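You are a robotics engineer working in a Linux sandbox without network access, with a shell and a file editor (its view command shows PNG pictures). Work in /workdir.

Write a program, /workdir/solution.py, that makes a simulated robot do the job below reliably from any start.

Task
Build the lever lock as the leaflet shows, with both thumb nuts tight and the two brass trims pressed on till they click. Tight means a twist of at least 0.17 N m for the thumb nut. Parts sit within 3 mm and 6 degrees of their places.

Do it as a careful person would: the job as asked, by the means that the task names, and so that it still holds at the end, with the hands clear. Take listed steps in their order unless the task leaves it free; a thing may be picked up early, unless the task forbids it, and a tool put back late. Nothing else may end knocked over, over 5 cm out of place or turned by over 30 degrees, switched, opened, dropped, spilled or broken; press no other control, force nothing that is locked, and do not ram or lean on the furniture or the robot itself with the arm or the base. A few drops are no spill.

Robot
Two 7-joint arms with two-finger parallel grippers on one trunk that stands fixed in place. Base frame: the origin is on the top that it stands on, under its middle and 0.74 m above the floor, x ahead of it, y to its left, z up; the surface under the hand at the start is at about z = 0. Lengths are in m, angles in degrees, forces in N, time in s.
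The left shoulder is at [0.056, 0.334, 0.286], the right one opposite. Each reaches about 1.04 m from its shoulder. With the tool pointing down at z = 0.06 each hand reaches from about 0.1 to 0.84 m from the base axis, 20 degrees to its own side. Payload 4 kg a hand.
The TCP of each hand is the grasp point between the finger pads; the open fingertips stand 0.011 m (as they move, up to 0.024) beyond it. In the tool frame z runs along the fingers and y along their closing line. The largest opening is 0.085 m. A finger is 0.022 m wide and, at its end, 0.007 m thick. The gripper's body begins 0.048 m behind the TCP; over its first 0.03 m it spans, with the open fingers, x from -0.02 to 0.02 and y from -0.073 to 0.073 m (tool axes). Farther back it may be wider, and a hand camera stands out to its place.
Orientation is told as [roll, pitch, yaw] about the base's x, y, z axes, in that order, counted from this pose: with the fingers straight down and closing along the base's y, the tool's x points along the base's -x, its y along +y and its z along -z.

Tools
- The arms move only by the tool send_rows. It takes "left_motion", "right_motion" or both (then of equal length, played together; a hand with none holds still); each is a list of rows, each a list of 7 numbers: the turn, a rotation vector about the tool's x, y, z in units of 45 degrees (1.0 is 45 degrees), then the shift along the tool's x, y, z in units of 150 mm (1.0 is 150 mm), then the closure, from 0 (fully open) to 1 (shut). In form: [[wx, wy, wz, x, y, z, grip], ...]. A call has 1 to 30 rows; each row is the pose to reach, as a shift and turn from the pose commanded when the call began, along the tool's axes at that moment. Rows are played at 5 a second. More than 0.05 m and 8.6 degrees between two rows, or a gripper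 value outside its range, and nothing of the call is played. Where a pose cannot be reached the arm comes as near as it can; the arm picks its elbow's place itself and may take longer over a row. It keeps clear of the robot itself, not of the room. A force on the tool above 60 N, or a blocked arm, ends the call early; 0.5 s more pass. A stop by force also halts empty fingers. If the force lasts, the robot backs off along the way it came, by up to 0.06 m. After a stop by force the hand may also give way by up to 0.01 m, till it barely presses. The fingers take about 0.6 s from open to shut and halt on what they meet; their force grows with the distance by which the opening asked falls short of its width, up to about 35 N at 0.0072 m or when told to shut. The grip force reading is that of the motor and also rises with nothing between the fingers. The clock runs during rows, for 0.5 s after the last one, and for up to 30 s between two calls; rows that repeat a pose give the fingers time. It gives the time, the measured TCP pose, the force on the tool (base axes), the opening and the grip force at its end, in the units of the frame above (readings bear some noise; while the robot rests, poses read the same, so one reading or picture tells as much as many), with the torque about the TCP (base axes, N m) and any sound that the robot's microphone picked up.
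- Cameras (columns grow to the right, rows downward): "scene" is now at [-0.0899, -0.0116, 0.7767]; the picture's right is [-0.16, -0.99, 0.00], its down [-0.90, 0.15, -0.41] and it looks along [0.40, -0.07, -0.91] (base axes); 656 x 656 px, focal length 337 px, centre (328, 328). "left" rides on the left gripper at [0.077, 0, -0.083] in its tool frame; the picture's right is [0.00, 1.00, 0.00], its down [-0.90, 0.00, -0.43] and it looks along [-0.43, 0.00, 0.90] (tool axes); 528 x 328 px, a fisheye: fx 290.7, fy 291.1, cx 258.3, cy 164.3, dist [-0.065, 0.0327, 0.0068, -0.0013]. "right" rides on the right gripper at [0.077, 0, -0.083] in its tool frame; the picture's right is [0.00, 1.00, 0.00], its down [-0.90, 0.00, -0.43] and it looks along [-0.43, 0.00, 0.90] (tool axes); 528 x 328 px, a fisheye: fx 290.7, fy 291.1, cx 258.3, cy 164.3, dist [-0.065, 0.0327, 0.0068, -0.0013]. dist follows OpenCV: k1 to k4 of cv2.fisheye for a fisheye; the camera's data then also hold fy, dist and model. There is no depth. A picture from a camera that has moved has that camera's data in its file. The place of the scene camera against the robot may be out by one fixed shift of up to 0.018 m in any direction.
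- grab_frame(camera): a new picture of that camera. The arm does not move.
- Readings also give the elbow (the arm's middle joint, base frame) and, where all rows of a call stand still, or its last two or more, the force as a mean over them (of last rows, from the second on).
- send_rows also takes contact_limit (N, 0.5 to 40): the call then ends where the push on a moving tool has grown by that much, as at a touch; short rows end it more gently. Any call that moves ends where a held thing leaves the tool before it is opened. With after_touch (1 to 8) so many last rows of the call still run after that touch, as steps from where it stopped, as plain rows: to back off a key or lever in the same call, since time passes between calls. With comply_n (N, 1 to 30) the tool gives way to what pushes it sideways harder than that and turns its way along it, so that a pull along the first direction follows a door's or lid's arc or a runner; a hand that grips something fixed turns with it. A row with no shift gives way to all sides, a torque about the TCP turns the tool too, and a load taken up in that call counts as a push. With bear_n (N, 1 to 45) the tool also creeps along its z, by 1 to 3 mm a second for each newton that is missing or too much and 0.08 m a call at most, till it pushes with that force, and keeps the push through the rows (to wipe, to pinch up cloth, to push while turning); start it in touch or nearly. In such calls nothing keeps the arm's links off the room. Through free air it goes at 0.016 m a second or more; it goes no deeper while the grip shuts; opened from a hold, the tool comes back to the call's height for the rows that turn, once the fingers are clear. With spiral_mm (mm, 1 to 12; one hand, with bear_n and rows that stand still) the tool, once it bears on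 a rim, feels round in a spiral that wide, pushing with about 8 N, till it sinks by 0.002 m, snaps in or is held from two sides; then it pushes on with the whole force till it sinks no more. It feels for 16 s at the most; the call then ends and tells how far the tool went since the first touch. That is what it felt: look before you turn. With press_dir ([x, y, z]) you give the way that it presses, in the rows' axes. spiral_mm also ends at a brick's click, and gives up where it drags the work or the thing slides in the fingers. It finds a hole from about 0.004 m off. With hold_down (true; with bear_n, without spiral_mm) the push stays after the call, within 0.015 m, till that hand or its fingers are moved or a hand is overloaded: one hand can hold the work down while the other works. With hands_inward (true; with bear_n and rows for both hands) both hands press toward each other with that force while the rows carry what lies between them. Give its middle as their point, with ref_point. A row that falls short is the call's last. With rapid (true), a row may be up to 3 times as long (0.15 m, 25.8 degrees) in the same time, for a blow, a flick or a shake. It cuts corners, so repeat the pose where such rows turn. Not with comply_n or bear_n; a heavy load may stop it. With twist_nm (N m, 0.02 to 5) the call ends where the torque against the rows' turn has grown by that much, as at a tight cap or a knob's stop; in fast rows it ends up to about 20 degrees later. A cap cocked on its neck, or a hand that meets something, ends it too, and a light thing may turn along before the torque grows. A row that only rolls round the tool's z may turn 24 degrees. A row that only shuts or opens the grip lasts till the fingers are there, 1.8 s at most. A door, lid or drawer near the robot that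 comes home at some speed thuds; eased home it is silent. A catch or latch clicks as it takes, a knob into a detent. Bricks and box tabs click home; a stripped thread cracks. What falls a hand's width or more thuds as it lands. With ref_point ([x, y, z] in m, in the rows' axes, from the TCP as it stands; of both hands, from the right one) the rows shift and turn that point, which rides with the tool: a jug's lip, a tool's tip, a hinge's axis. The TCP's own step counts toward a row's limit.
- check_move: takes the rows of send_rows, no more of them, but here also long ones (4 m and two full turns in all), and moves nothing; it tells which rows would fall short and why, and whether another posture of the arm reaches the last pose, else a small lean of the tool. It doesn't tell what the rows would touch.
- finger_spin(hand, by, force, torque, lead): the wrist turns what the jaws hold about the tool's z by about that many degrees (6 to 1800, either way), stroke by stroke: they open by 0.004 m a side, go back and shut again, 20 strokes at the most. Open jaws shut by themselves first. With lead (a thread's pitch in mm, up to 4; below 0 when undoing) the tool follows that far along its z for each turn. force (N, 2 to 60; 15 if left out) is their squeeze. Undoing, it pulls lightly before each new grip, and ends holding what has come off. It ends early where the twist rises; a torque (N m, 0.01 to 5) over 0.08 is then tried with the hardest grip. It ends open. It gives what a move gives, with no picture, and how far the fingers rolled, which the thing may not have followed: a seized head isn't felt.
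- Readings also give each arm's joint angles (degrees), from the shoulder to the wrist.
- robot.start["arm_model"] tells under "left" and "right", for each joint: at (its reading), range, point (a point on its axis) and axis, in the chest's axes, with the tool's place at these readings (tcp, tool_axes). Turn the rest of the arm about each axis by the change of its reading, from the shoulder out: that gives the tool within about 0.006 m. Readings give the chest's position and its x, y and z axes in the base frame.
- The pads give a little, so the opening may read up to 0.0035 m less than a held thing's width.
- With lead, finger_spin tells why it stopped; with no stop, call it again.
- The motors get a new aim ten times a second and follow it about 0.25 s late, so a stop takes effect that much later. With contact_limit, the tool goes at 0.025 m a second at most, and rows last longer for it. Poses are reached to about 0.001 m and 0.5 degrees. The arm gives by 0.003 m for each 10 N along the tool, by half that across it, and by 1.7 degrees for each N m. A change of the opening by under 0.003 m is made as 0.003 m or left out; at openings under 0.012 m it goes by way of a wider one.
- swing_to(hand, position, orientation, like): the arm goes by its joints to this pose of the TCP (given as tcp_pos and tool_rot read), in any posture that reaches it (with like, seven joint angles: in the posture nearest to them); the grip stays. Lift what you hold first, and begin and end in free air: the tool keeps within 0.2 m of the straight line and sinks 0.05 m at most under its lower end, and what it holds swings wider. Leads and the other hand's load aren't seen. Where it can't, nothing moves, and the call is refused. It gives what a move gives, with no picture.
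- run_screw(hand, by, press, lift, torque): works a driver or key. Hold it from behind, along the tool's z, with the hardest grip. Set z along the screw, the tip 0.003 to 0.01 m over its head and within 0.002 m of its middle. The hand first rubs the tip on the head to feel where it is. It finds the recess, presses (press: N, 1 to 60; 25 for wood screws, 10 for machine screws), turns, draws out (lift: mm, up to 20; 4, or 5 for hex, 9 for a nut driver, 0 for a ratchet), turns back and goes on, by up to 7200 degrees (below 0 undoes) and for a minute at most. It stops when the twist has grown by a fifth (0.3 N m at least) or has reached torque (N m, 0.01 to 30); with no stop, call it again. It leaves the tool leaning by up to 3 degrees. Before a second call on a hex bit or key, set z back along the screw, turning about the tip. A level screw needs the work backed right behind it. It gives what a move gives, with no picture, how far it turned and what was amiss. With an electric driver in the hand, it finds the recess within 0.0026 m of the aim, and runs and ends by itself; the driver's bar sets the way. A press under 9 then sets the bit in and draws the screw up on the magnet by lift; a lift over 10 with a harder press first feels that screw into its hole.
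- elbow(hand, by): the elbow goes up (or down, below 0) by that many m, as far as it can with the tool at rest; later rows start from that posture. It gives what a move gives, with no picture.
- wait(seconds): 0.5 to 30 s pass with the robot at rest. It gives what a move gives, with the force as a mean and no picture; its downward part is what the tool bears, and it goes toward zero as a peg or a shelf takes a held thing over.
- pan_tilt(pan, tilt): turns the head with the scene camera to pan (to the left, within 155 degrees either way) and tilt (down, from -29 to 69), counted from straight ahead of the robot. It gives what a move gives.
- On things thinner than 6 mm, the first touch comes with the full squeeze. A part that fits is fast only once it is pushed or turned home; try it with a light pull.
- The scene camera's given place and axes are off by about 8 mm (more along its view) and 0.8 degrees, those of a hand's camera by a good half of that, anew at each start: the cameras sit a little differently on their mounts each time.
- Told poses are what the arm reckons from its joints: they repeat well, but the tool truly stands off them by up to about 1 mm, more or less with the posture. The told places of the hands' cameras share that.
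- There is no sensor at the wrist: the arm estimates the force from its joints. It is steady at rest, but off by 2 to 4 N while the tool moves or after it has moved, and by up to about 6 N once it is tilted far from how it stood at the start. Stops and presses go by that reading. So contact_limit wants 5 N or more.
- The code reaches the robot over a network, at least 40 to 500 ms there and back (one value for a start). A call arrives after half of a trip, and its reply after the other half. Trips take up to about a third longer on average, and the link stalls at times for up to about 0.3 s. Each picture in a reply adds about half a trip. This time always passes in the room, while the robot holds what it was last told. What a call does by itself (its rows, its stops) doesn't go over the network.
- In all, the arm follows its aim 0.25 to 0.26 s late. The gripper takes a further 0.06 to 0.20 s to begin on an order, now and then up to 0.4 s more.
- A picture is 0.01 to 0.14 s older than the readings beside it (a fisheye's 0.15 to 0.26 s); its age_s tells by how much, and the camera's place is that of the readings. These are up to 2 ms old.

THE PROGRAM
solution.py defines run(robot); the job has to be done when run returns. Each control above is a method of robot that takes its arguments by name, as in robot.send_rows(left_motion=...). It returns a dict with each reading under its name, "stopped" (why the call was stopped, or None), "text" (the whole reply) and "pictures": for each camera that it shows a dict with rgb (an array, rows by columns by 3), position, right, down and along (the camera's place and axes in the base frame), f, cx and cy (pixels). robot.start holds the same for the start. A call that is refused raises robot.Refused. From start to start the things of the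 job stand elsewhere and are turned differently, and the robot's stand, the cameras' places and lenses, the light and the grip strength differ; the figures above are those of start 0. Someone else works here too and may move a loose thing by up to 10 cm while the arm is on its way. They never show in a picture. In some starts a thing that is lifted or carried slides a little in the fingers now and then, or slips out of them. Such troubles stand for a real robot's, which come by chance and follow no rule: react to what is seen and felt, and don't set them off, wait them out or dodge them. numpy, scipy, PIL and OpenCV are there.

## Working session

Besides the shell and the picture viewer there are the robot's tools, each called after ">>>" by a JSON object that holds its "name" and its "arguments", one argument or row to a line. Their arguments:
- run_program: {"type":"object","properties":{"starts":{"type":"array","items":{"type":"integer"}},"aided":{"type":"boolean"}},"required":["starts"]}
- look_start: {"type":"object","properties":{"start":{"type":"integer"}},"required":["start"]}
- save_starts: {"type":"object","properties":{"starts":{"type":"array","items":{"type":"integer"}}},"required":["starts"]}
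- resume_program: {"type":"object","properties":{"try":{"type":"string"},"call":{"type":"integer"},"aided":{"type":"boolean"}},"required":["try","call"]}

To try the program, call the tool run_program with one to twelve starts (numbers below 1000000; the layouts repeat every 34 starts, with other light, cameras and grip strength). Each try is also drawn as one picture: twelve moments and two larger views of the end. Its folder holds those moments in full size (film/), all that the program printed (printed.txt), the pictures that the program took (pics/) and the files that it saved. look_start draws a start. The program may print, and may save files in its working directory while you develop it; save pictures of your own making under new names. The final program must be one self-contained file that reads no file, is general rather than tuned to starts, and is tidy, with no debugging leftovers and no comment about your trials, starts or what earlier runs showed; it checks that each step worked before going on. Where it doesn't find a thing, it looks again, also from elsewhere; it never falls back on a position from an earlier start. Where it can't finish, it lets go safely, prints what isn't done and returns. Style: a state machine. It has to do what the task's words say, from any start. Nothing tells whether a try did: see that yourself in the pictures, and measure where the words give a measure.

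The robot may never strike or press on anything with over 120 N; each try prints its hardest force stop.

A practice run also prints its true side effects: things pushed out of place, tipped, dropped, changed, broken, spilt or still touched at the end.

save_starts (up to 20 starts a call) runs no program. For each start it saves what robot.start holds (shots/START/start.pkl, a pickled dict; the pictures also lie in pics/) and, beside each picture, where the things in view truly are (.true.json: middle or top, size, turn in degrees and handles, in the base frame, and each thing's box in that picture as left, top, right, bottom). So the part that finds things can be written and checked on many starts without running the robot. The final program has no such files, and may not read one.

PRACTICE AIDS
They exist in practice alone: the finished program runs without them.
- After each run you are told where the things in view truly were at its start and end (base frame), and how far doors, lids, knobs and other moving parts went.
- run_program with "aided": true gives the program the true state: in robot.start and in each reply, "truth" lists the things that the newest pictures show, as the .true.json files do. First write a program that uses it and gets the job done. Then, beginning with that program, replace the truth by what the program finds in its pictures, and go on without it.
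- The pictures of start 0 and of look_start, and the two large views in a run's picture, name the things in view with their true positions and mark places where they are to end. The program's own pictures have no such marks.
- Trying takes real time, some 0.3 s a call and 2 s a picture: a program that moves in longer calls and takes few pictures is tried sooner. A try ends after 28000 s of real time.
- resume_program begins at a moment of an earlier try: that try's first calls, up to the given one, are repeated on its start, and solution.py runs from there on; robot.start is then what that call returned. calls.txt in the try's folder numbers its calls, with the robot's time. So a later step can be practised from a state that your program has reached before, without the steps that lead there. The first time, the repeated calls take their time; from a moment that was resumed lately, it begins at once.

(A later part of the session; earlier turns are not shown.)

```bash
cd /workdir; cat src/40_finding.py; 
```

```text
# ----------------------------------------------------------------------------------------------
# Finding things in pictures
# ----------------------------------------------------------------------------------------------

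def case_guesses(picture):
    """Poses at which the picture may show the case, the likeliest first."""
    tiles = np.array(list(itertools.product(range(-100, 900, 130), range(-900, 950, 130), [0])), float)
    tiles = tiles[picture.inside(picture.project(tiles), 10)]
    found = [match(picture, CASE_OUTLINE, [planar(*tile, yaw) for yaw in range(0, 180, 6)], 75)[0] for tile in tiles]
    guesses = []
    for _, pose in sorted(found, key=lambda item: -item[0])[:5]:
        for flip in (0, 180):
            near = match(picture, CASE, [pose @ turn(z=flip + yaw) for yaw in (-3, 0, 3)], 12)[0][1]
            near = fit([picture], CASE, near, [10, 10, 3, 0, 0, 10])
            guesses.append((agreement(picture, CASE, near) + 0.15 * paper_behind(picture, near), near))
    return sorted(guesses, key=lambda item: -item[0])


def paper_behind(picture, case):
    """How bright the picture is where the leaflet stands behind a case in this pose, from 0 to 1."""
    x, z = np.meshgrid(np.linspace(-180, 180, 19), np.linspace(10, 150, 8))
    pixels = picture.project(apply(case, np.dstack([x, LEAFLET_FOOT + z * np.tan(LEAFLET_SLOPE), z])))
    return float(np.median(picture.sample(pixels).min(2))) / 255


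def locate(picture, shape, poses, radius, tint=None, others=(), step=10.0, tries=3):
    """The likeliest few poses of a thing that lies within `radius` of one of these, which are `step` degrees apart."""
    found = []
    for score, pose in match(picture, shape, poses, radius, tint)[:tries]:
        if score < 0.45 and len(poses) > 1 and tint is not None:
            break
        middle = apply(pose, shape.points.mean(0))
        about = [planar(*middle, yaw) @ shift(*-middle) @ pose for yaw in np.array([-0.4, -0.2, 0, 0.2, 0.4]) * step]
        pose = match(picture, shape, about, 6, tint)[0][1] if step else pose
        found.append(fit([picture], shape, pose, [2, 2, 0, 0, 0, 3], shift(*middle), others))
    return found


def large_things(picture, shape):
    """Poses at which a large flat thing may lie anywhere in the picture."""
    rough = match(picture.levelled, shape, [planar(*picture.eye[:2], 0, yaw) for yaw in range(0, 360, 5)], 330)
    return [locate(picture, shape, [pose @ turn(z=flip) for flip in (0, 180)], 20, step=8, tries=1)[0] for _, pose in rough[:2]]


def patches(picture, colour):
    """Points on the bench where the picture shows patches of this colour, the clearest first."""
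    thinnest = np.ones([int({"coil": 3, "steel": 7}.get(colour, 4) / picture.grain) + 1] * 2)
    smooth = cv2.GaussianBlur(cv2.morphologyEx(picture.tint(colour), cv2.MORPH_OPEN, thinnest), (0, 0), 3 / picture.grain)
    rows, columns = np.nonzero((smooth == cv2.dilate(smooth, np.ones((5, 5)))) & (smooth > 0.25))
    order = np.argsort(-smooth[rows, columns])
    points, kept = picture.on_plane(np.c_[columns, rows][order].astype(float), 12), np.zeros((0, 3))
    for point in points[length(points - picture.eye) < 480]:
        if np.all(length(kept - point) > 18):
            kept = np.r_[kept, [point]]
    return kept


def likeness(picture, kind, pose, others=()):
    """How well the picture bears out a part in this pose, by its edges and its colour: 0 to 1."""
    shown = picture.shows(apply(pose, kind.shape.points[::4]), others).mean()
    edges = agreement(picture, kind.shape, pose, others)
    if kind in BOARDS:
        top = np.dstack(np.meshgrid(*np.linspace(kind.shape.low, kind.shape.high, 12)[1:-1, :2].T, BOARD))
        red, _, blue = np.moveaxis(picture.sample(picture.project(apply(pose, top))), 2, 0)
        edges *= np.interp(np.mean(red > 1.25 * blue), (0.2, 0.5), (0.5, 1.05))
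    if shown < 0.3 or kind.colour is None or kind is KEY:
        return (1.5 if kind is KEY else 1.3) * edges * min(1.0, 0.2 + shown)
    body, tint = picture.silhouette(kind.shape, pose), picture.tint(kind.colour)
    rim = int(2 * picture.focal[0] / length(pose[:3, 3] - picture.eye)) + 1
    around = cv2.dilate(body, None, iterations=2 * rim) > cv2.dilate(body, None, iterations=rim // 2)
    colour = tint[body > 0].mean() - (0.5 if kind is FOLLOWER else 1) * tint[around].mean()
    return float(colour if kind is SPRING else (edges + colour) / 2) * min(1.0, 0.2 + shown)


def see_case(picture, guess, radius, others=(), shape=CASE):
    """The case's pose in the picture, sought within `radius` of the guess, and how well it fits."""
    if radius:
        yaws = np.arange(-(radius // 6), radius // 6 + 1) * 2
        guess = match(picture, CASE, [guess @ turn(z=yaw) for yaw in yaws], radius)[0][1]
    for spread in ([5, 5, 3, 0.5, 0.5, 3], [2, 2, 1, 0.3, 0.3, 1]):
        guess = fit([picture], shape, guess, spread, others=others)
    return guess, agreement(picture, shape, guess, others)


def see_spindle(pictures, pose):
    """The knob's pose with the turn of its square spindle measured: roughly by all its edges, and then, where
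    a picture shows it cornerwise, by where the near edge lies between the two outlines."""
    head = [(KNOB_HEAD, pose)]
    pose = max((pose @ turn(z=yaw) for yaw in range(-45, 45, 3)),
               key=lambda turned: sum(agreement(picture, KNOB_SPINDLE, turned, head) for picture in pictures))
    across, changes = np.arange(-7.5, 7.6, 0.1), []
    for picture in pictures:
        bearing = np.degrees(np.arctan2(*apply(inverse(pose), picture.eye)[1::-1]))
        angle = np.radians(wrap(45 - bearing, 90))
        strip = apply(pose @ turn(z=bearing), np.stack(np.broadcast_arrays(0, across, np.arange(2.5, 32, 0.5)[:, None]), -1))
        strip = strip[picture.shows(strip[:, len(across) // 2], head)][:-3]
        if abs(angle) < 0.45 and len(strip) > 4:
            steepness = length(np.gradient(picture.sample(picture.project(strip)).mean(0), axis=0)) ** 2 + 1e-9
            edges = 5 * np.array([-np.cos(angle), np.sin(angle), np.cos(angle)])
            for _ in range(8):
                weights = steepness * np.exp(-((across - edges[:, None]) / 1.7) ** 4)
                edges = weights @ across / weights.sum(1)
            changes.append(np.arctan2(2 * edges[1] - edges[0] - edges[2], edges[2] - edges[0]) - angle)
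    return pose @ turn(z=np.degrees(np.median(changes or 0)))


def see_held(picture, kind, held, trust):
    """The pose, in the tool's axes, of a part that was last known to be held in the given one; and how well it fits.

    A pose to which it may have slid must fit better by `trust`."""
    grip, pose = picture.tool @ shift(z=tip_depth(picture.opening) - 5), picture.tool @ held
    guesses = [pose, *slides(picture, kind.shape, pose, grip)]
    fits = [fit([picture], kind.shape, guess, [1, 0.4, 0.7, 0.5, 1, 2], grip) for guess in guesses]
    worths = [likeness(picture, kind, pose) + trust * (rank == 0) for rank, pose in enumerate(fits)]
    note("held", np.array(worths))
    pose = fits[np.argmax(worths)]
    if kind is KNOB:
        pose = see_spindle([picture], pose)
    return inverse(picture.tool) @ pose, max(worths)


class Part:
    """A part as it was last seen, from where, and how sure that sighting is."""

    def __init__(self, kind, pose, worth=1.0, eye=None):
        self.kind, self.pose, self.worth = kind, pose, worth
        self.eye = self.middle + 200 * UP if eye is None else eye

    @property
    def distance(self):
        return length(self.eye - self.middle)

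    def seated(self, height):
        """The pose on the same line of sight in which the part rests at this height."""
        ray = self.eye - self.middle
        return shift(*ray * (height - apply(self.pose, self.kind.shape.points)[:, 2].min()) / ray[2]) @ self.pose

    @property
    def middle(self):
        return apply(self.pose, self.kind.middle)

    @property
    def points(self):
        return apply(self.pose, self.kind.shape.points[::3])

    def covers(self, picture, point):
        """Whether the picture shows this part where it would show the point."""
        return Delaunay(picture.project(self.points)).find_simplex(picture.project(point)) >= 0

    def overlaps(self, other):
        if length(self.middle - other.middle) > self.kind.radius + other.kind.radius:
            return False
        if (self.kind in BOARDS and other.kind.colour) or (other.kind in BOARDS and self.kind.colour):
            return False
        return any(np.mean(Delaunay(a.points[:, :2]).find_simplex(b.points[:, :2]) >= 0) > 0.2
                   for a, b in ((self, other), (other, self)))


class Bench:
    """What is known of the bench: the case with the parts fitted so far, the boards and the loose parts."""

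    SURE, DOUBTFUL = 0.55, 0.3

    def __init__(self, case, room):
        self.case, self.room = case, room
        self.fitted, self.loose, self.refuted = [], [], []

    @property
    def wanted(self):
        return BOARDS + [kind for kind, _ in STEPS[len(self.fitted):]]

    def of_kind(self, *kinds):
        return [part for part in self.loose if part.kind in kinds]

    def missing(self):
        """The kinds of which not all parts have been seen for sure."""
        sure = [part.kind for part in self.loose if part.worth > self.SURE]
        return [kind for kind in dict.fromkeys(self.wanted) if sure.count(kind) < self.wanted.count(kind)]

    def lock(self):
        """The case and the fitted parts, as shapes with their poses."""
        return [(CASE, self.case), *((kind.shape, self.case @ place) for kind, place in self.fitted)]

    def assembly(self):
        return Assembly([(CASE, np.eye(4)), *((kind.shape, place) for kind, place in self.fitted)])

    def spots(self):
        """A grid of points over the part of the bench where parts may lie."""
        spots = apply(self.case, grid(range(-480, 401, 30), range(-330, 391, 30), 8))
        return spots[(self.room.workplace(spots) > 10) & (self.room.robot(spots) > 10)]

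    def things(self, without=None):
        """The lock and the loose parts, as shapes with their poses."""
        return self.lock() + [(part.kind.shape, part.pose) for part in self.loose if part is not without]

    def ours(self, points):
        """Which points lie on this kit's share of the bench."""
        x, y, _ = np.moveaxis(apply(self.room.back, points), -1, 0)
        return (x > -500) & (x < 410) & (y > -365) & (self.room.workplace(points) > -5) & (self.room.robot(points) > 0)

    def in_case(self, points):
        return np.all(np.abs(apply(inverse(self.case), points)[..., :2]) < (85, 73), -1)

    def support(self, kind, eye, point):
        """The heights at which a part seen from the eye in line with the point may rest, the likeliest first."""
        for board in self.of_kind(*BOARDS):
            top, shape = 2 * BOARD if board.kind is LEVER_BOARD and kind in LEVERS else BOARD, board.kind.shape
            share = (top + kind.middle[2] - point[2]) / (eye[2] - point[2])
            local = apply(inverse(board.pose), point + (eye - point) * share)
            inside = min(*(local - shape.low)[:2], *(shape.high - local)[:2])
            if inside > -4:
                return [top] if inside > 4 else [top, 0]
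        return [0]

    def share_shown(self, picture, part):
        points = part.points[::5]
        tall = [(other.kind.shape, other.pose) for other in self.of_kind(KNOB) if not other.overlaps(part)]
        return np.mean(picture.shows(points, [(CASE, self.case), *tall]) & self.room.in_sight(picture.eye, points, picture.balls))

    def rate(self, picture, kind, pose):
        part = Part(kind, pose, 0.0, picture.eye)
        if self.ours(part.points).mean() > 0.6 and self.in_case(part.points).mean() < 0.3:
            clear = self.room.in_sight(picture.eye, part.points[::5], picture.balls).mean()
            part.worth = likeness(picture, kind, pose, [(CASE, self.case)]) * (1 + clear) / 2
        return part

    def track(self, picture, part):
        """The part as the picture shows it, if it has hardly moved."""
        kind = part.kind
        if kind is KEY and tilt_of(part.pose) < 20 and self.of_kind(KEY_BOARD):
            pose = self.of_kind(KEY_BOARD)[0].pose @ KEY_STAND
            return self.rate(picture, KEY, fit([picture], KEY.shape, pose, [0.5, 0.5, 0, 0, 0, 1]))
        pose = locate(picture, kind.shape, [part.pose], 6, picture.tint(kind.colour), [(CASE, self.case)], step=8 if kind.radius > 30 else 20)[0]
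        return self.rate(picture, kind, pose)

    def recognise(self, picture, kind, point):
        """The part of this kind that best explains the patch at the point."""
        found = [Part(kind, np.eye(4), 0.0)]
        for height, (rank, rest) in itertools.product(self.support(kind, picture.eye, point), enumerate(kind.rests)):
            turns = kind.turns if abs(rest[2, 2]) > 0.99 else 1
            yaws = np.arange(0, 360 / turns, 15 if kind.radius < 25 else 10) if turns < ROUND else [0]
            middle = picture.on_plane(picture.project(point), height + apply(rest, kind.middle)[2])
            poses = [planar(*middle[:2], height, yaw) @ rest for yaw in yaws]
            for pose in locate(picture, kind.shape, poses, kind.radius, picture.tint(kind.colour), [(CASE, self.case)],
                               step=12 * (turns < ROUND), tries=2):
                found.append(self.rate(picture, kind, pose))
                found[-1].worth -= 0.05 * (rank > 0)
        return max(found, key=lambda part: part.worth)

    def search(self, picture, kinds):
        """Adds the parts of these kinds that the picture shows in places not yet accounted for."""
        for kind in kinds:
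            if kind.colour is None:
                self.add([self.rate(picture, kind, pose) for pose in large_things(picture, kind.shape)])
        if KEY in kinds and self.of_kind(KEY_BOARD):
            self.add([self.track(picture, Part(KEY, KEY_STAND))])
        for colour in COLOURS:
            if any(kind.colour == colour and kind is not KEY for kind in kinds):
                alike = [kind for kind in dict.fromkeys(self.wanted) if kind.colour == colour and kind is not KEY]
                points = patches(picture, colour)
                points = points[self.ours(points) & ~self.in_case(points) & picture.shows(points, [(CASE, self.case)])]
                for point in points[self.room.in_sight(picture.eye, points, picture.balls)][:12]:
                    sure = [part for part in self.loose if part.worth > self.SURE and part.kind not in BOARDS]
                    if not any(part.covers(picture, point) for part in sure):
                        self.add([self.recognise(picture, kind, point) for kind in alike])

    def add(self, sightings):
        """Keeps the surest sightings that do not overlap, as many of each kind as are wanted."""
        sightings, self.loose = self.loose + sightings, []
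        for part in sorted(sightings, key=lambda part: -part.worth):
            room = self.wanted.count(part.kind) > len(self.of_kind(part.kind))
            refuted = any(old.kind is part.kind and length(old.middle - part.middle) < 15 for old in self.refuted)
            least = self.SURE if refuted else self.DOUBTFUL
            if room and part.worth > least and not any(part.overlaps(other) for other in self.loose):
                self.loose.append(part)

    def refute(self, part):
        """Forgets a part that is not where it was thought to be."""
        self.loose = [other for other in self.loose if other is not part]
        self.refuted.append(part)

    def observe(self, picture, settled=None):
        """Checks the known parts that the picture shows, but for the settled one, and looks for the missing ones."""
        for part in sorted(self.loose, key=lambda part: part.kind not in BOARDS):
            distance = length(part.middle - picture.eye)
            if part is not settled and distance < max(part.distance, 260) and self.share_shown(picture, part) > 0.85:
                now = self.track(picture, part)
                if now.worth > min(part.worth, self.SURE) and now.distance < part.distance + 40:
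                    part.pose, part.worth, part.eye = now.pose, now.worth, now.eye
                elif now.worth < self.DOUBTFUL + 0.1:
                    part.worth = min(part.worth, self.DOUBTFUL + 0.01)
        sought = []
        while kinds := [kind for kind in self.missing() if kind not in sought]:
            self.search(picture, kinds)
            sought += kinds
        for part in self.loose:
            heights = self.support(part.kind, part.eye, part.middle)
            if part.kind.colour and part is not settled and all(length(part.seated(z) - part.pose).max() > 1 for z in heights):
                part.pose = part.seated(heights[0])
```

```bash
cd /workdir; cat src/60_arm.py src/65_views.py src/70_planning.py
```

```text
# ----------------------------------------------------------------------------------------------
# The robot's controls
# ----------------------------------------------------------------------------------------------

class Arm:
    def __init__(self, cell, side):
        self.cell, self.side = cell, side
        self.limb = Limb(cell.reading["arm_model"][side], np.array(cell.reading["chest position"]))
        self.aim, self.asked_opening = self.tool, WIDE
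        self.mount, self.frames = CAMERA_MOUNT, []
        self.load, self.gripped = NO_LOAD, None
        self.lens = self.picture(cell.reading["pictures"][side])

    def read(self, name):
        return np.array(self.cell.reading[f"{self.side}_{name}"], float)

    @property
    def tool(self):
        pose = shift(*self.read("tcp_pos") * 1000)
        pose[:3, :3] = Rotation.from_euler("xyz", self.read("tool_rot"), degrees=True).as_matrix()
        return pose @ DOWN

    @property
    def opening(self):
        return float(self.read("width")) * 1000

    @property
    def joints(self):
        return self.read("joint angles")

    @property
    def twist(self):
        """The torque round the upright on the hand, in N m: the mean of its reading and of what the arm's give tells."""
        return (self.read("wrist_torque")[2] + yaw_of(self.tool @ inverse(self.aim)) / 1.7) / 2

    @property
    def balls(self):
        return arm_balls(self.limb, self.joints, self.load)

    def play(self, poses, opening=None, **options):
        """Plays one row for each pose, with one opening or one for each; tells why the call was stopped, if it was."""
        openings = np.broadcast_to(self.asked_opening if opening is None else opening, len(poses))
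        self.asked_opening = float(openings[-1])
        steps = [inverse(self.aim) @ pose for pose in poses]
        rows = np.c_[[rotation_vector(step) / 45 for step in steps], [step[:3, 3] / 150 for step in steps],
                     np.clip(1 - openings / WIDE, 0, 1)].tolist()
        reply = self.cell.call("send_rows", **{f"{self.side}_motion": rows}, **options)
        astray = length(self.tool[:3, 3] - poses[-1][:3, 3]) > 15
        if reply["stopped"] and "row's line" in reply["stopped"]:
            way = poses[-1][:3, 3] - self.aim[:3, 3]
            self.aim = between(self.aim, poses[-1], (self.tool[:3, 3] - self.aim[:3, 3]) @ way / (way @ way + 1e-9))
        else:
            self.aim = self.tool if reply["stopped"] or astray else poses[-1]
        self.check_grip(reply)
        return reply["stopped"]

    def check_grip(self, reply):
        if self.gripped and ("left the tool" in (reply["stopped"] or "") or self.opening < self.gripped - 3.5):
            self.load, self.gripped = NO_LOAD, None
            raise Slipped(f"it slipped out of the {self.side} hand")

    def move(self, target, opening=None, step=45.0, rest=0, **options):
        """Goes straight to the target, `step` mm a row."""
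        start, change = self.aim, inverse(self.aim) @ target
        count = int(max(length(change[:3, 3]) / step, length(rotation_vector(change)) / 8)) + 1
        poses = [between(start, target, (row + 1) / count) for row in range(count)] + [target] * rest
        for first in range(0, len(poses), 30):
            stopped = self.play(poses[first:first + 30], opening, **options)
            if stopped:
                return stopped
        return None

    def feel(self, target, step=1.2):
        """Goes gently toward the target, until something stops it twice."""
        for _ in range(2):
            if not self.move(target, step=step, contact_limit=6) or length(self.aim[:3, 3] - target[:3, 3]) < 1.5:
                return

    def open(self, opening=WIDE):
        self.load, self.gripped = NO_LOAD, None
        if opening != self.asked_opening:
            self.play([self.aim] * 3, opening)

    def close_on(self, width):
        """Shuts the fingers; tells whether they met something of this width."""
        self.play([self.aim] * 3, 0)
        return self.holds(width)

    def holds(self, width):
        return abs(self.opening - width + 0.5) < 2.5

    def swing(self, joints, tool=None):
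        tool = self.limb.frames(joints)[2] if tool is None else tool
        angles = Rotation.from_matrix((tool @ DOWN)[:3, :3]).as_euler("xyz", degrees=True)
        reply = self.cell.call("swing_to", hand=self.side, position=(tool[:3, 3] / 1000).tolist(),
                               orientation=angles.tolist(), like=joints.tolist())
        self.aim = self.tool if reply["stopped"] else tool
        self.check_grip(reply)
        if reply["stopped"]:
            raise Trouble(f"the {self.side} arm was stopped on its way: {reply['stopped']}")

    def rise(self):
        above = raised(self.aim, self.load)
        if above[2, 3] > self.aim[2, 3] + 3:
            self.move(above, step=25)

    def picture(self, frame):
        """The frame as a picture from this hand; the first ones with open fingers also place the camera."""
        if self.opening > WIDE - 0.6 and len(self.frames) < 8:
            mount, worth = measure_mount([*self.frames, frame], self.mount if self.frames else None)
            if worth > 0.62:
                self.mount, self.frames = mount, [*self.frames, frame]
        picture = Picture(frame, self.side, self.tool, self.opening)
        picture.pose = self.tool @ self.mount
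        return picture

    def look(self):
        time.sleep(0.3)
        picture = self.picture(self.cell.call("grab_frame", camera=self.side)["pictures"][self.side])
        picture.balls = np.r_[self.balls[:12], self.cell.other(self).balls]
        return picture


class Cell:
    """The robot with both arms, in its room."""

    def __init__(self, robot):
        self.robot, self.reading = robot, robot.start
        self.arms = [Arm(self, side) for side in ("left", "right")]
        self.room, self.sounds = None, []

    def call(self, name, **arguments):
        try:
            reply = getattr(self.robot, name)(**arguments)
        except self.robot.Refused as refusal:
            raise NoWay(f"{name} was refused: {refusal}") from None
        if "left_tcp_pos" in reply:
            self.reading = reply
        self.sounds += [line[6:].strip() for line in reply["text"].splitlines() if line.startswith("heard:")]
        return reply

    def other(self, arm):
        return self.arms[arm is self.arms[0]]

    def travel(self, arm, tools, roomy=False):
        """Takes the hand to the first pose, in a posture from which it can go straight on to the others."""
        path = self.room.stance(arm.limb, tools, roomy)
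        if path is None:
            raise NoWay(f"the {arm.side} hand does not reach there")
        arm.rise()
        route = self.room.route(arm.limb, arm.joints, path[0], arm.load)
        if route is None:
            raise NoWay(f"the {arm.side} hand finds no way there")
        stops, swept = route
        self.make_way(self.other(arm), np.concatenate([swept, *(arm_balls(arm.limb, joints) for joints in path)]))
        for joints in stops[:-1]:
            arm.swing(joints)
        arm.swing(stops[-1], tools[0])

    def bring(self, arm, tools, points, things):
        """Like `travel`, for a hand whose load, with these points, is to stay low over the things on the bench."""
        path = self.room.stance(arm.limb, tools)
        ends = np.array([arm.aim[:3, 3], tools[0][:3, 3]])
        relief = Relief(ends.mean(0), things, length(ends[1] - ends[0]) / 2 + 350)
        route = path and self.room.skim(arm.limb, arm.joints, path[0], arm.load, points, relief)
        if not route:
            note("high carry")
            return self.travel(arm, [raised(tools[0], arm.load), *tools])
        stops, swept = route
        self.make_way(self.other(arm), np.concatenate([swept, *(arm_balls(arm.limb, joints) for joints in path)]))
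        arm.move(shift(z=max(0, arm.limb.frames(stops[0])[2][2, 3] - arm.aim[2, 3])) @ arm.aim, step=8)
        for joints in stops[1:]:
            arm.swing(joints)

    def make_way(self, arm, swept):
        """Parks the arm clear of the swept balls, if it is among them."""
        enough = min(35, ball_gap(arm.balls[:1], swept) - 8)
        if ball_gap(arm.balls, swept) > enough:
            return
        arm.rise()
        spots = []
        for bearing, radius, height in itertools.product(range(-160, 161, 16), (130, 200, 300, 420, 560), (340, 480)):
            joints = self.room.tucked(arm.limb, np.r_[bearing, 20, 0, 90, 0, 70, arm.joints[6]], radius, height)
            balls = arm_balls(arm.limb, joints, arm.load)
            gap = ball_gap(balls, swept)
            if gap > enough and self.room.gap(balls) > 20 and arm.limb.within(joints):
                behind = any(self.room.gap(arm_balls(arm.limb, share)) < 0 for share in np.linspace(joints, [0, *joints[1:]], 12))
                spots.append((np.abs(joints - arm.joints).max() - 0.4 * min(gap, 250) + 150 * behind, joints))
        spots = [joints for _, joints in sorted(spots, key=lambda spot: spot[0])]
        for joints, effort in (*zip(spots[:20], itertools.repeat(0)), *zip(spots[:9:4], itertools.repeat(1000))):
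            route = self.room.route(arm.limb, arm.joints, joints, arm.load, self.other(arm).balls, effort)
            if route:
                for stop in route[0]:
                    arm.swing(stop)
                return
        raise NoWay(f"the {arm.side} arm cannot make way")

    def stand_back(self, point):
        """Takes each arm away from the point and from the other arm, as far as that can be done."""
        for arm in self.arms:
            with contextlib.suppress(NoWay):
                self.make_way(arm, np.r_[[[*point, 200]], self.other(arm).balls[4:] + (0, 0, 0, 60)])


# ----------------------------------------------------------------------------------------------
# Choosing views of the bench
# ----------------------------------------------------------------------------------------------

class Lookout:
    def __init__(self, cell):
        self.cell, self.clear, self.sight = cell, {}, None
        for arm in cell.arms:
            lens = arm.lens
            hidden = np.max([lens.silhouette(*finger) for finger in lens.fingers], 0)
            self.clear[arm] = cv2.erode(1 - hidden, np.ones((25, 25), np.uint8), borderValue=0).astype(bool)

    def framed(self, arm, tool, spots):
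        """Which spots lie near enough, well inside the picture and beside the fingers."""
        local, clear = apply(inverse(tool @ arm.mount), spots), self.clear[arm]
        pixels = np.clip(arm.lens.pixels(local).astype(int), 0, np.array(clear.shape[::-1]) - 1)
        return clear[pixels[:, 1], pixels[:, 0]] & (length(local) < self.sight)

    def shown(self, arm, tool, joints, spots):
        """Which of those are hidden neither by the robot nor by a leaflet."""
        shown = self.framed(arm, tool, spots)
        balls = np.r_[arm_balls(arm.limb, joints)[:12], self.cell.other(arm).balls]
        shown[shown] = self.cell.room.in_sight((tool @ arm.mount)[:3, 3], spots[shown], balls)
        return shown

    def views(self, spots, height, avoid=()):
        """Arms and tool poses that show the most spots for the least travel, best first."""
        cells = np.unique(np.round(spots[:, :2] / 90), axis=0) * 90
        options = []
        for arm, place, yaw, lean in itertools.product(self.cell.arms, cells, range(0, 360, 30), (-15, 10)):
            ahead = 77 - (height + 83) * np.tan(np.radians(15 + lean))
            tool = tool_at(apply(planar(*place, height, yaw), [ahead, 0, 0]), yaw, lean)
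            joints = arm.limb.sketch(tool)
            eye = (tool @ arm.mount)[:3, 3]
            if 22 < joints[3] < 142 and all(length(eye - other) > 70 for other in avoid):
                cost = 1 + np.abs(joints - arm.joints).max() / 120 + 0.2 * (lean > 0)
                options.append((-self.framed(arm, tool, spots).sum() / cost, len(options), cost, arm, tool))
        heapq.heapify(options)
        while options and options[0][0] < 0:
            _, index, cost, arm, tool = heapq.heappop(options)
            if cost is None:
                yield arm, tool
                continue
            path = self.cell.room.stance(arm.limb, [tool], roomy=True)
            if path:
                crowded = ball_gap(arm_balls(arm.limb, path[0]), self.cell.other(arm).balls) < 35
                count = (self.framed(arm, tool, spots) if crowded else self.shown(arm, tool, path[0], spots)).sum()
                heapq.heappush(options, (-count / (cost + crowded), index, None, arm, tool))

    def look(self, spots, height, avoid=(), sight=450):
        """Takes the best picture of the spots from within `sight` of them; gives it with the spots that it shows."""
        self.sight = sight
        for arm, tool in itertools.islice(self.views(spots, height, avoid), 12):
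            try:
                self.cell.travel(arm, [tool], roomy=True)
            except NoWay:
                continue
            arm.open()
            return arm.look(), self.shown(arm, arm.tool, arm.joints, spots)
        raise NoWay("no camera gets a view of that place")


# ----------------------------------------------------------------------------------------------
# Choosing how to hold a part so that it can be both taken and put in its place
# ----------------------------------------------------------------------------------------------

# Ways to hold a part, as arrays: the tool's poses in the part's axes, the part's widths and the costs.
Holds = collections.namedtuple("Holds", "tools widths costs")
Stand = collections.namedtuple("Stand", "cost tool opening pose")
Plan = collections.namedtuple("Plan", "cost part arm held width take put final")

LEANS = [0, *(sign * lean for lean in (5, 10, 15, 20, *range(28, 180, 8)) for sign in (1, -1))]
STEEPEST = 60.5
STROKE = 96


def holds_from(rows):
    return Holds(*map(np.array, zip(*rows)))


@functools.cache
def holds_of(kind):
    """All ways to hold the part; those that have less of it between the pads cost more."""
    rows = []
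    for grip, side, lean in itertools.product(kind.grips, (-90, 90)[:1 + kind.turns % 2], LEANS):
        tool = tool_at(grip.point, grip.yaw + side, lean)
        for (rank, share), across in itertools.product(enumerate((1, 0.78, 0.57, 0.42, 0.25)), (0, 4, -4, 7.5, -7.5)):
            if grip.depth * share > 2:
                rows.append((tool @ shift(across, 0, grip.depth * share - tip_depth(grip.width)), grip.width,
                             grip.cost + 0.6 * rank + abs(across) / 5))
    return holds_from(rows)


def load_of(kind, held):
    """Balls round a part that is held in this pose of the tool's axes."""
    box = np.array(list(itertools.product(*np.linspace(kind.shape.points.min(0), kind.shape.points.max(0), 3).T)))
    return np.c_[apply(held, box), np.full(len(box), 4)]


def strokes(nut, tool):
    """The poses between which the tool turns to run the nut down."""
    return [about(nut, share * STROKE) @ tool for share in (-0.5, 0, 0.5)]


class Site:
    """A pose at which a part is to be taken or put, among the things round it.

    At its `seat` in the lock a steep slant costs more, and a nut needs room for the hand's strokes.
    Only the holds with the indices `among` are thought of."""

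    def __init__(self, room, kind, pose, things, holds, seat=False, among=slice(None)):
        self.room, self.kind, self.holds, self.seat = room, kind, holds, seat
        self.around, self.own = (Relief(apply(pose, kind.middle), some) for some in (things, [(kind.shape, pose)]))
        self.poses, self.known, self.unreached = pose @ np.array(kind.twins), {}, set()
        slants = np.full((len(holds.costs), len(self.poses)), np.inf)
        slants[among] = self._slants(self.poses @ holds.tools[among, None], holds.widths[among, None])
        self.costs = slants / 12 + (np.maximum(slants - 20, 0) / 6 if seat else 0)
        self.floors = self.costs.min(1)
        self.fingers = functools.cache(self._fingers)

    def _slants(self, tools, widths):
        """How much each of these tool poses slants; infinite where it is plainly of no use."""
        slants = np.degrees(np.arccos(np.clip(-tools[..., 2, 2], -1, 1)))
        usable = (slants <= STEEPEST) & (np.abs(tools[..., 2, 1]) < 0.55)
        for width in np.unique(widths):
            some = usable & (widths == width)
            points = hand_corners(width + 1.5) @ tools[some][:, :3, :3].transpose(0, 2, 1) + tools[some][:, None, :3, 3]
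            usable[some] = np.minimum(self.around.headroom(points), self.own.headroom(points)) > 0
        return np.where(usable, slants, np.inf)

    def _fingers(self, hold, twin):
        """The cost of the cramped room that the fingers have here, and how far to open them; None if they have none."""
        tool, width = self.poses[twin] @ self.holds.tools[hold], self.holds.widths[hold]
        if self.own.headroom(apply(tool, hand_points(width + 1.5))) < 0:
            return None
        for cost, spare, margin in ((0, 10, 3), (0.3, 6, 2.5), (0.8, 4.5, 1.5), (1.6, 4, 0.5), (3, 3, 0), (6, 1, 0)):
            points = apply(tool, hand_points(width, width + spare))
            if self.around.headroom(points, margin) > 0.4 and self.own.headroom(points[-2 * len(FINGER_BODY.points):]) > 0:
                if self.room.clearance(points[::7]) > margin:
                    return cost, max(width + max(spare, 3), 12.5)
        return None

    def reached(self, arm, stand):
        """Whether the arm can come down to this stand."""
        tool = stand.tool
        attitude = arm.side, *np.round(tool[:3, :3] * 20).ravel()
        if attitude not in self.unreached:
            turns = strokes(stand.pose, tool) if self.seat and self.kind is NUT else []
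            if self.room.stance(arm.limb, [raised(tool, load_of(self.kind, inverse(tool) @ stand.pose)), tool, *turns]):
                return True
        self.unreached.add(attitude)
        return False

    def stand(self, arm, hold):
        """The best way for this arm to stand here with the hold of this index; None if there is none."""
        if (arm.side, hold) not in self.known:
            options = []
            for twin in np.flatnonzero(np.isfinite(self.costs[hold])):
                tool = self.poses[twin] @ self.holds.tools[hold]
                bend = arm.limb.bend(tool)
                room = self.fingers(hold, twin) if 22 < bend < 146 else None
                if room:
                    roll = abs(arm.limb.sketch(tool)[6])
                    ease = max(0, 45 - bend) / 15 + max(0, bend - 135) / 10 + roll / 400 + max(0, roll - 150) / 20
                    ease += max(0, 280 - length(tool[:2, 3] - arm.limb.shoulder[:2] * (1, -1))) / 100
                    options.append(Stand(room[0] + ease + self.costs[hold, twin], tool, room[1], self.poses[twin]))
            options.sort(key=lambda option: option.cost)
            self.known[arm.side, hold] = next((option for option in options if self.reached(arm, option)), None)
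        return self.known[arm.side, hold]

    def handy(self, arms):
        """Indices of the best holds that can be used here, one for each arm and attitude of the tool."""
        found = {}
        for hold in np.argsort(self.holds.costs + self.floors)[:np.isfinite(self.floors).sum()]:
            for arm in arms:
                attitude = arm.side, *np.round(self.holds.tools[hold, :3, :3], 2).ravel()
                if len(found.setdefault(attitude, [])) < 8 and self.stand(arm, hold):
                    found[attitude].append(hold)
        return np.unique([hold for holds in found.values() for hold in holds]).astype(int)


def best_plan(arms, part, here, there, limit=np.inf):
    """The cheapest way under the limit for one arm to bring the part from one site to the other, or None."""
    best, holds = None, here.holds
    floors = holds.costs + here.floors + there.floors
    for hold in np.argsort(floors):
        if floors[hold] >= limit:
            break
        for arm in arms:
            put = there.stand(arm, hold)
            take = put and here.stand(arm, hold)
            if take and holds.costs[hold] + take.cost + put.cost < limit:
                limit = holds.costs[hold] + take.cost + put.cost
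                best = Plan(limit, part, arm, inverse(holds.tools[hold]), holds.widths[hold], take, put, there.seat)
    return best


class Planner:
    def __init__(self, bench):
        self.bench = bench

    def site(self, part, pose, holds=None, **options):
        return Site(self.bench.room, part.kind, pose, self.bench.things(part), holds or holds_of(part.kind), **options)

    def free_spots(self, part):
        """Places on the bench where the part can be set down, those with most room and nearest the case first."""
        spots = apply(self.bench.case, grid(range(-400, 341, 30), range(-280, 181, 30), 0))
        things = [apply(self.bench.case, CASE.points[::5]), *(other.points for other in self.bench.loose if other is not part)]
        room = self.bench.room
        gaps = np.min([cdist(spots[:, :2], np.concatenate(things)[:, :2]).min(1), room.workplace(spots),
                       room.robot(spots + 100 * UP) - 40], 0) - part.kind.radius
        covered = np.any([Delaunay(points[:, :2]).find_simplex(spots[:, :2]) >= 0 for points in things], 0)
        costs = length(spots - self.bench.case[:3, 3]) - 5 * np.minimum(gaps, 50)
        kept = np.zeros((0, 3))
        for index in np.argsort(costs):
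            if gaps[index] > 12 and not covered[index] and np.all(length(kept - spots[index]) > 80):
                kept = np.r_[kept, spots[index, None]]
        return kept

    def stops(self, part, spot):
        """The poses in which the part can rest at this spot."""
        return [planar(*spot, yaw) @ rest for rest in part.kind.rests
                for yaw in range(0, 360 // (part.kind.turns if abs(rest[2, 2]) > 0.99 else 1), 45)]

    def plan(self, arms, parts, goal):
        """How to bring one of the parts to the goal, or else to a stop on the way; None if there is no way."""
        there = self.site(parts[0], goal, seat=True)
        heres, best = [self.site(part, part.pose) for part in parts], None
        for part, here in zip(parts, heres):
            best = best_plan(arms, part, here, there, best.cost if best else np.inf) or best
        if best and best.cost < 10:
            return best
        puts, limit = there.handy(arms), best.cost - 3 if best else np.inf
        for part, here in zip(parts, heres):
            takes = here.handy(arms)
            for count, spot in enumerate(self.free_spots(part)[:8] if len(takes) and len(puts) else []):
                if best and count > 1:
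                    break
                for stop in self.stops(part, spot):
                    second = best_plan(arms, part, self.site(part, stop, among=puts), there, limit)
                    first = second and best_plan(arms, part, here, self.site(part, stop, among=takes), limit - second.cost)
                    if first:
                        best, limit = first, first.cost + second.cost - 1
        return best

    def stand(self, plan, pose, seat=False):
        """The stand for the plan's arm and hold with the part in this pose; None if there is none."""
        holds = holds_from([(inverse(plan.held), plan.width, 0)])
        return self.site(plan.part, pose, holds, seat=seat).stand(plan.arm, 0)

    def way_down(self, plan):
        """The plan changed so that it sets the held part down on the bench; None if that cannot be done."""
        for lift, spot in itertools.product((0, 4, 10), self.free_spots(plan.part)[:8]):
            stands = [self.stand(plan, shift(z=lift) @ stop) for stop in self.stops(plan.part, spot)]
            if any(stands):
                return plan._replace(put=min(filter(None, stands), key=lambda stand: stand.cost), final=False)
        return None

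    def poke(self, arms, part):
        """An arm, the first if it will do, and the tool's pose with its shut fingertips on the middle of a fitted part."""
        top = *part.kind.middle[:2], part.kind.shape.high[2] + 1
        holds = holds_from([(tool_at(top, yaw, lean) @ shift(-11 * np.sign(lean), 0, -tip_depth(0)), 0, 0)
                            for yaw in range(0, 360 // part.kind.turns, 30) for lean in LEANS[:11]])
        site = Site(self.bench.room, part.kind, part.pose, self.bench.things(), holds)
        options = [(stand.cost + rank, arm, stand.tool) for rank, arm in enumerate(arms)
                   for hold in range(len(holds.costs)) if (stand := site.stand(arm, hold))]
        if not options:
            raise NoWay("no hand gets there to press")
        return min(options, key=lambda option: option[0])[1:]
```

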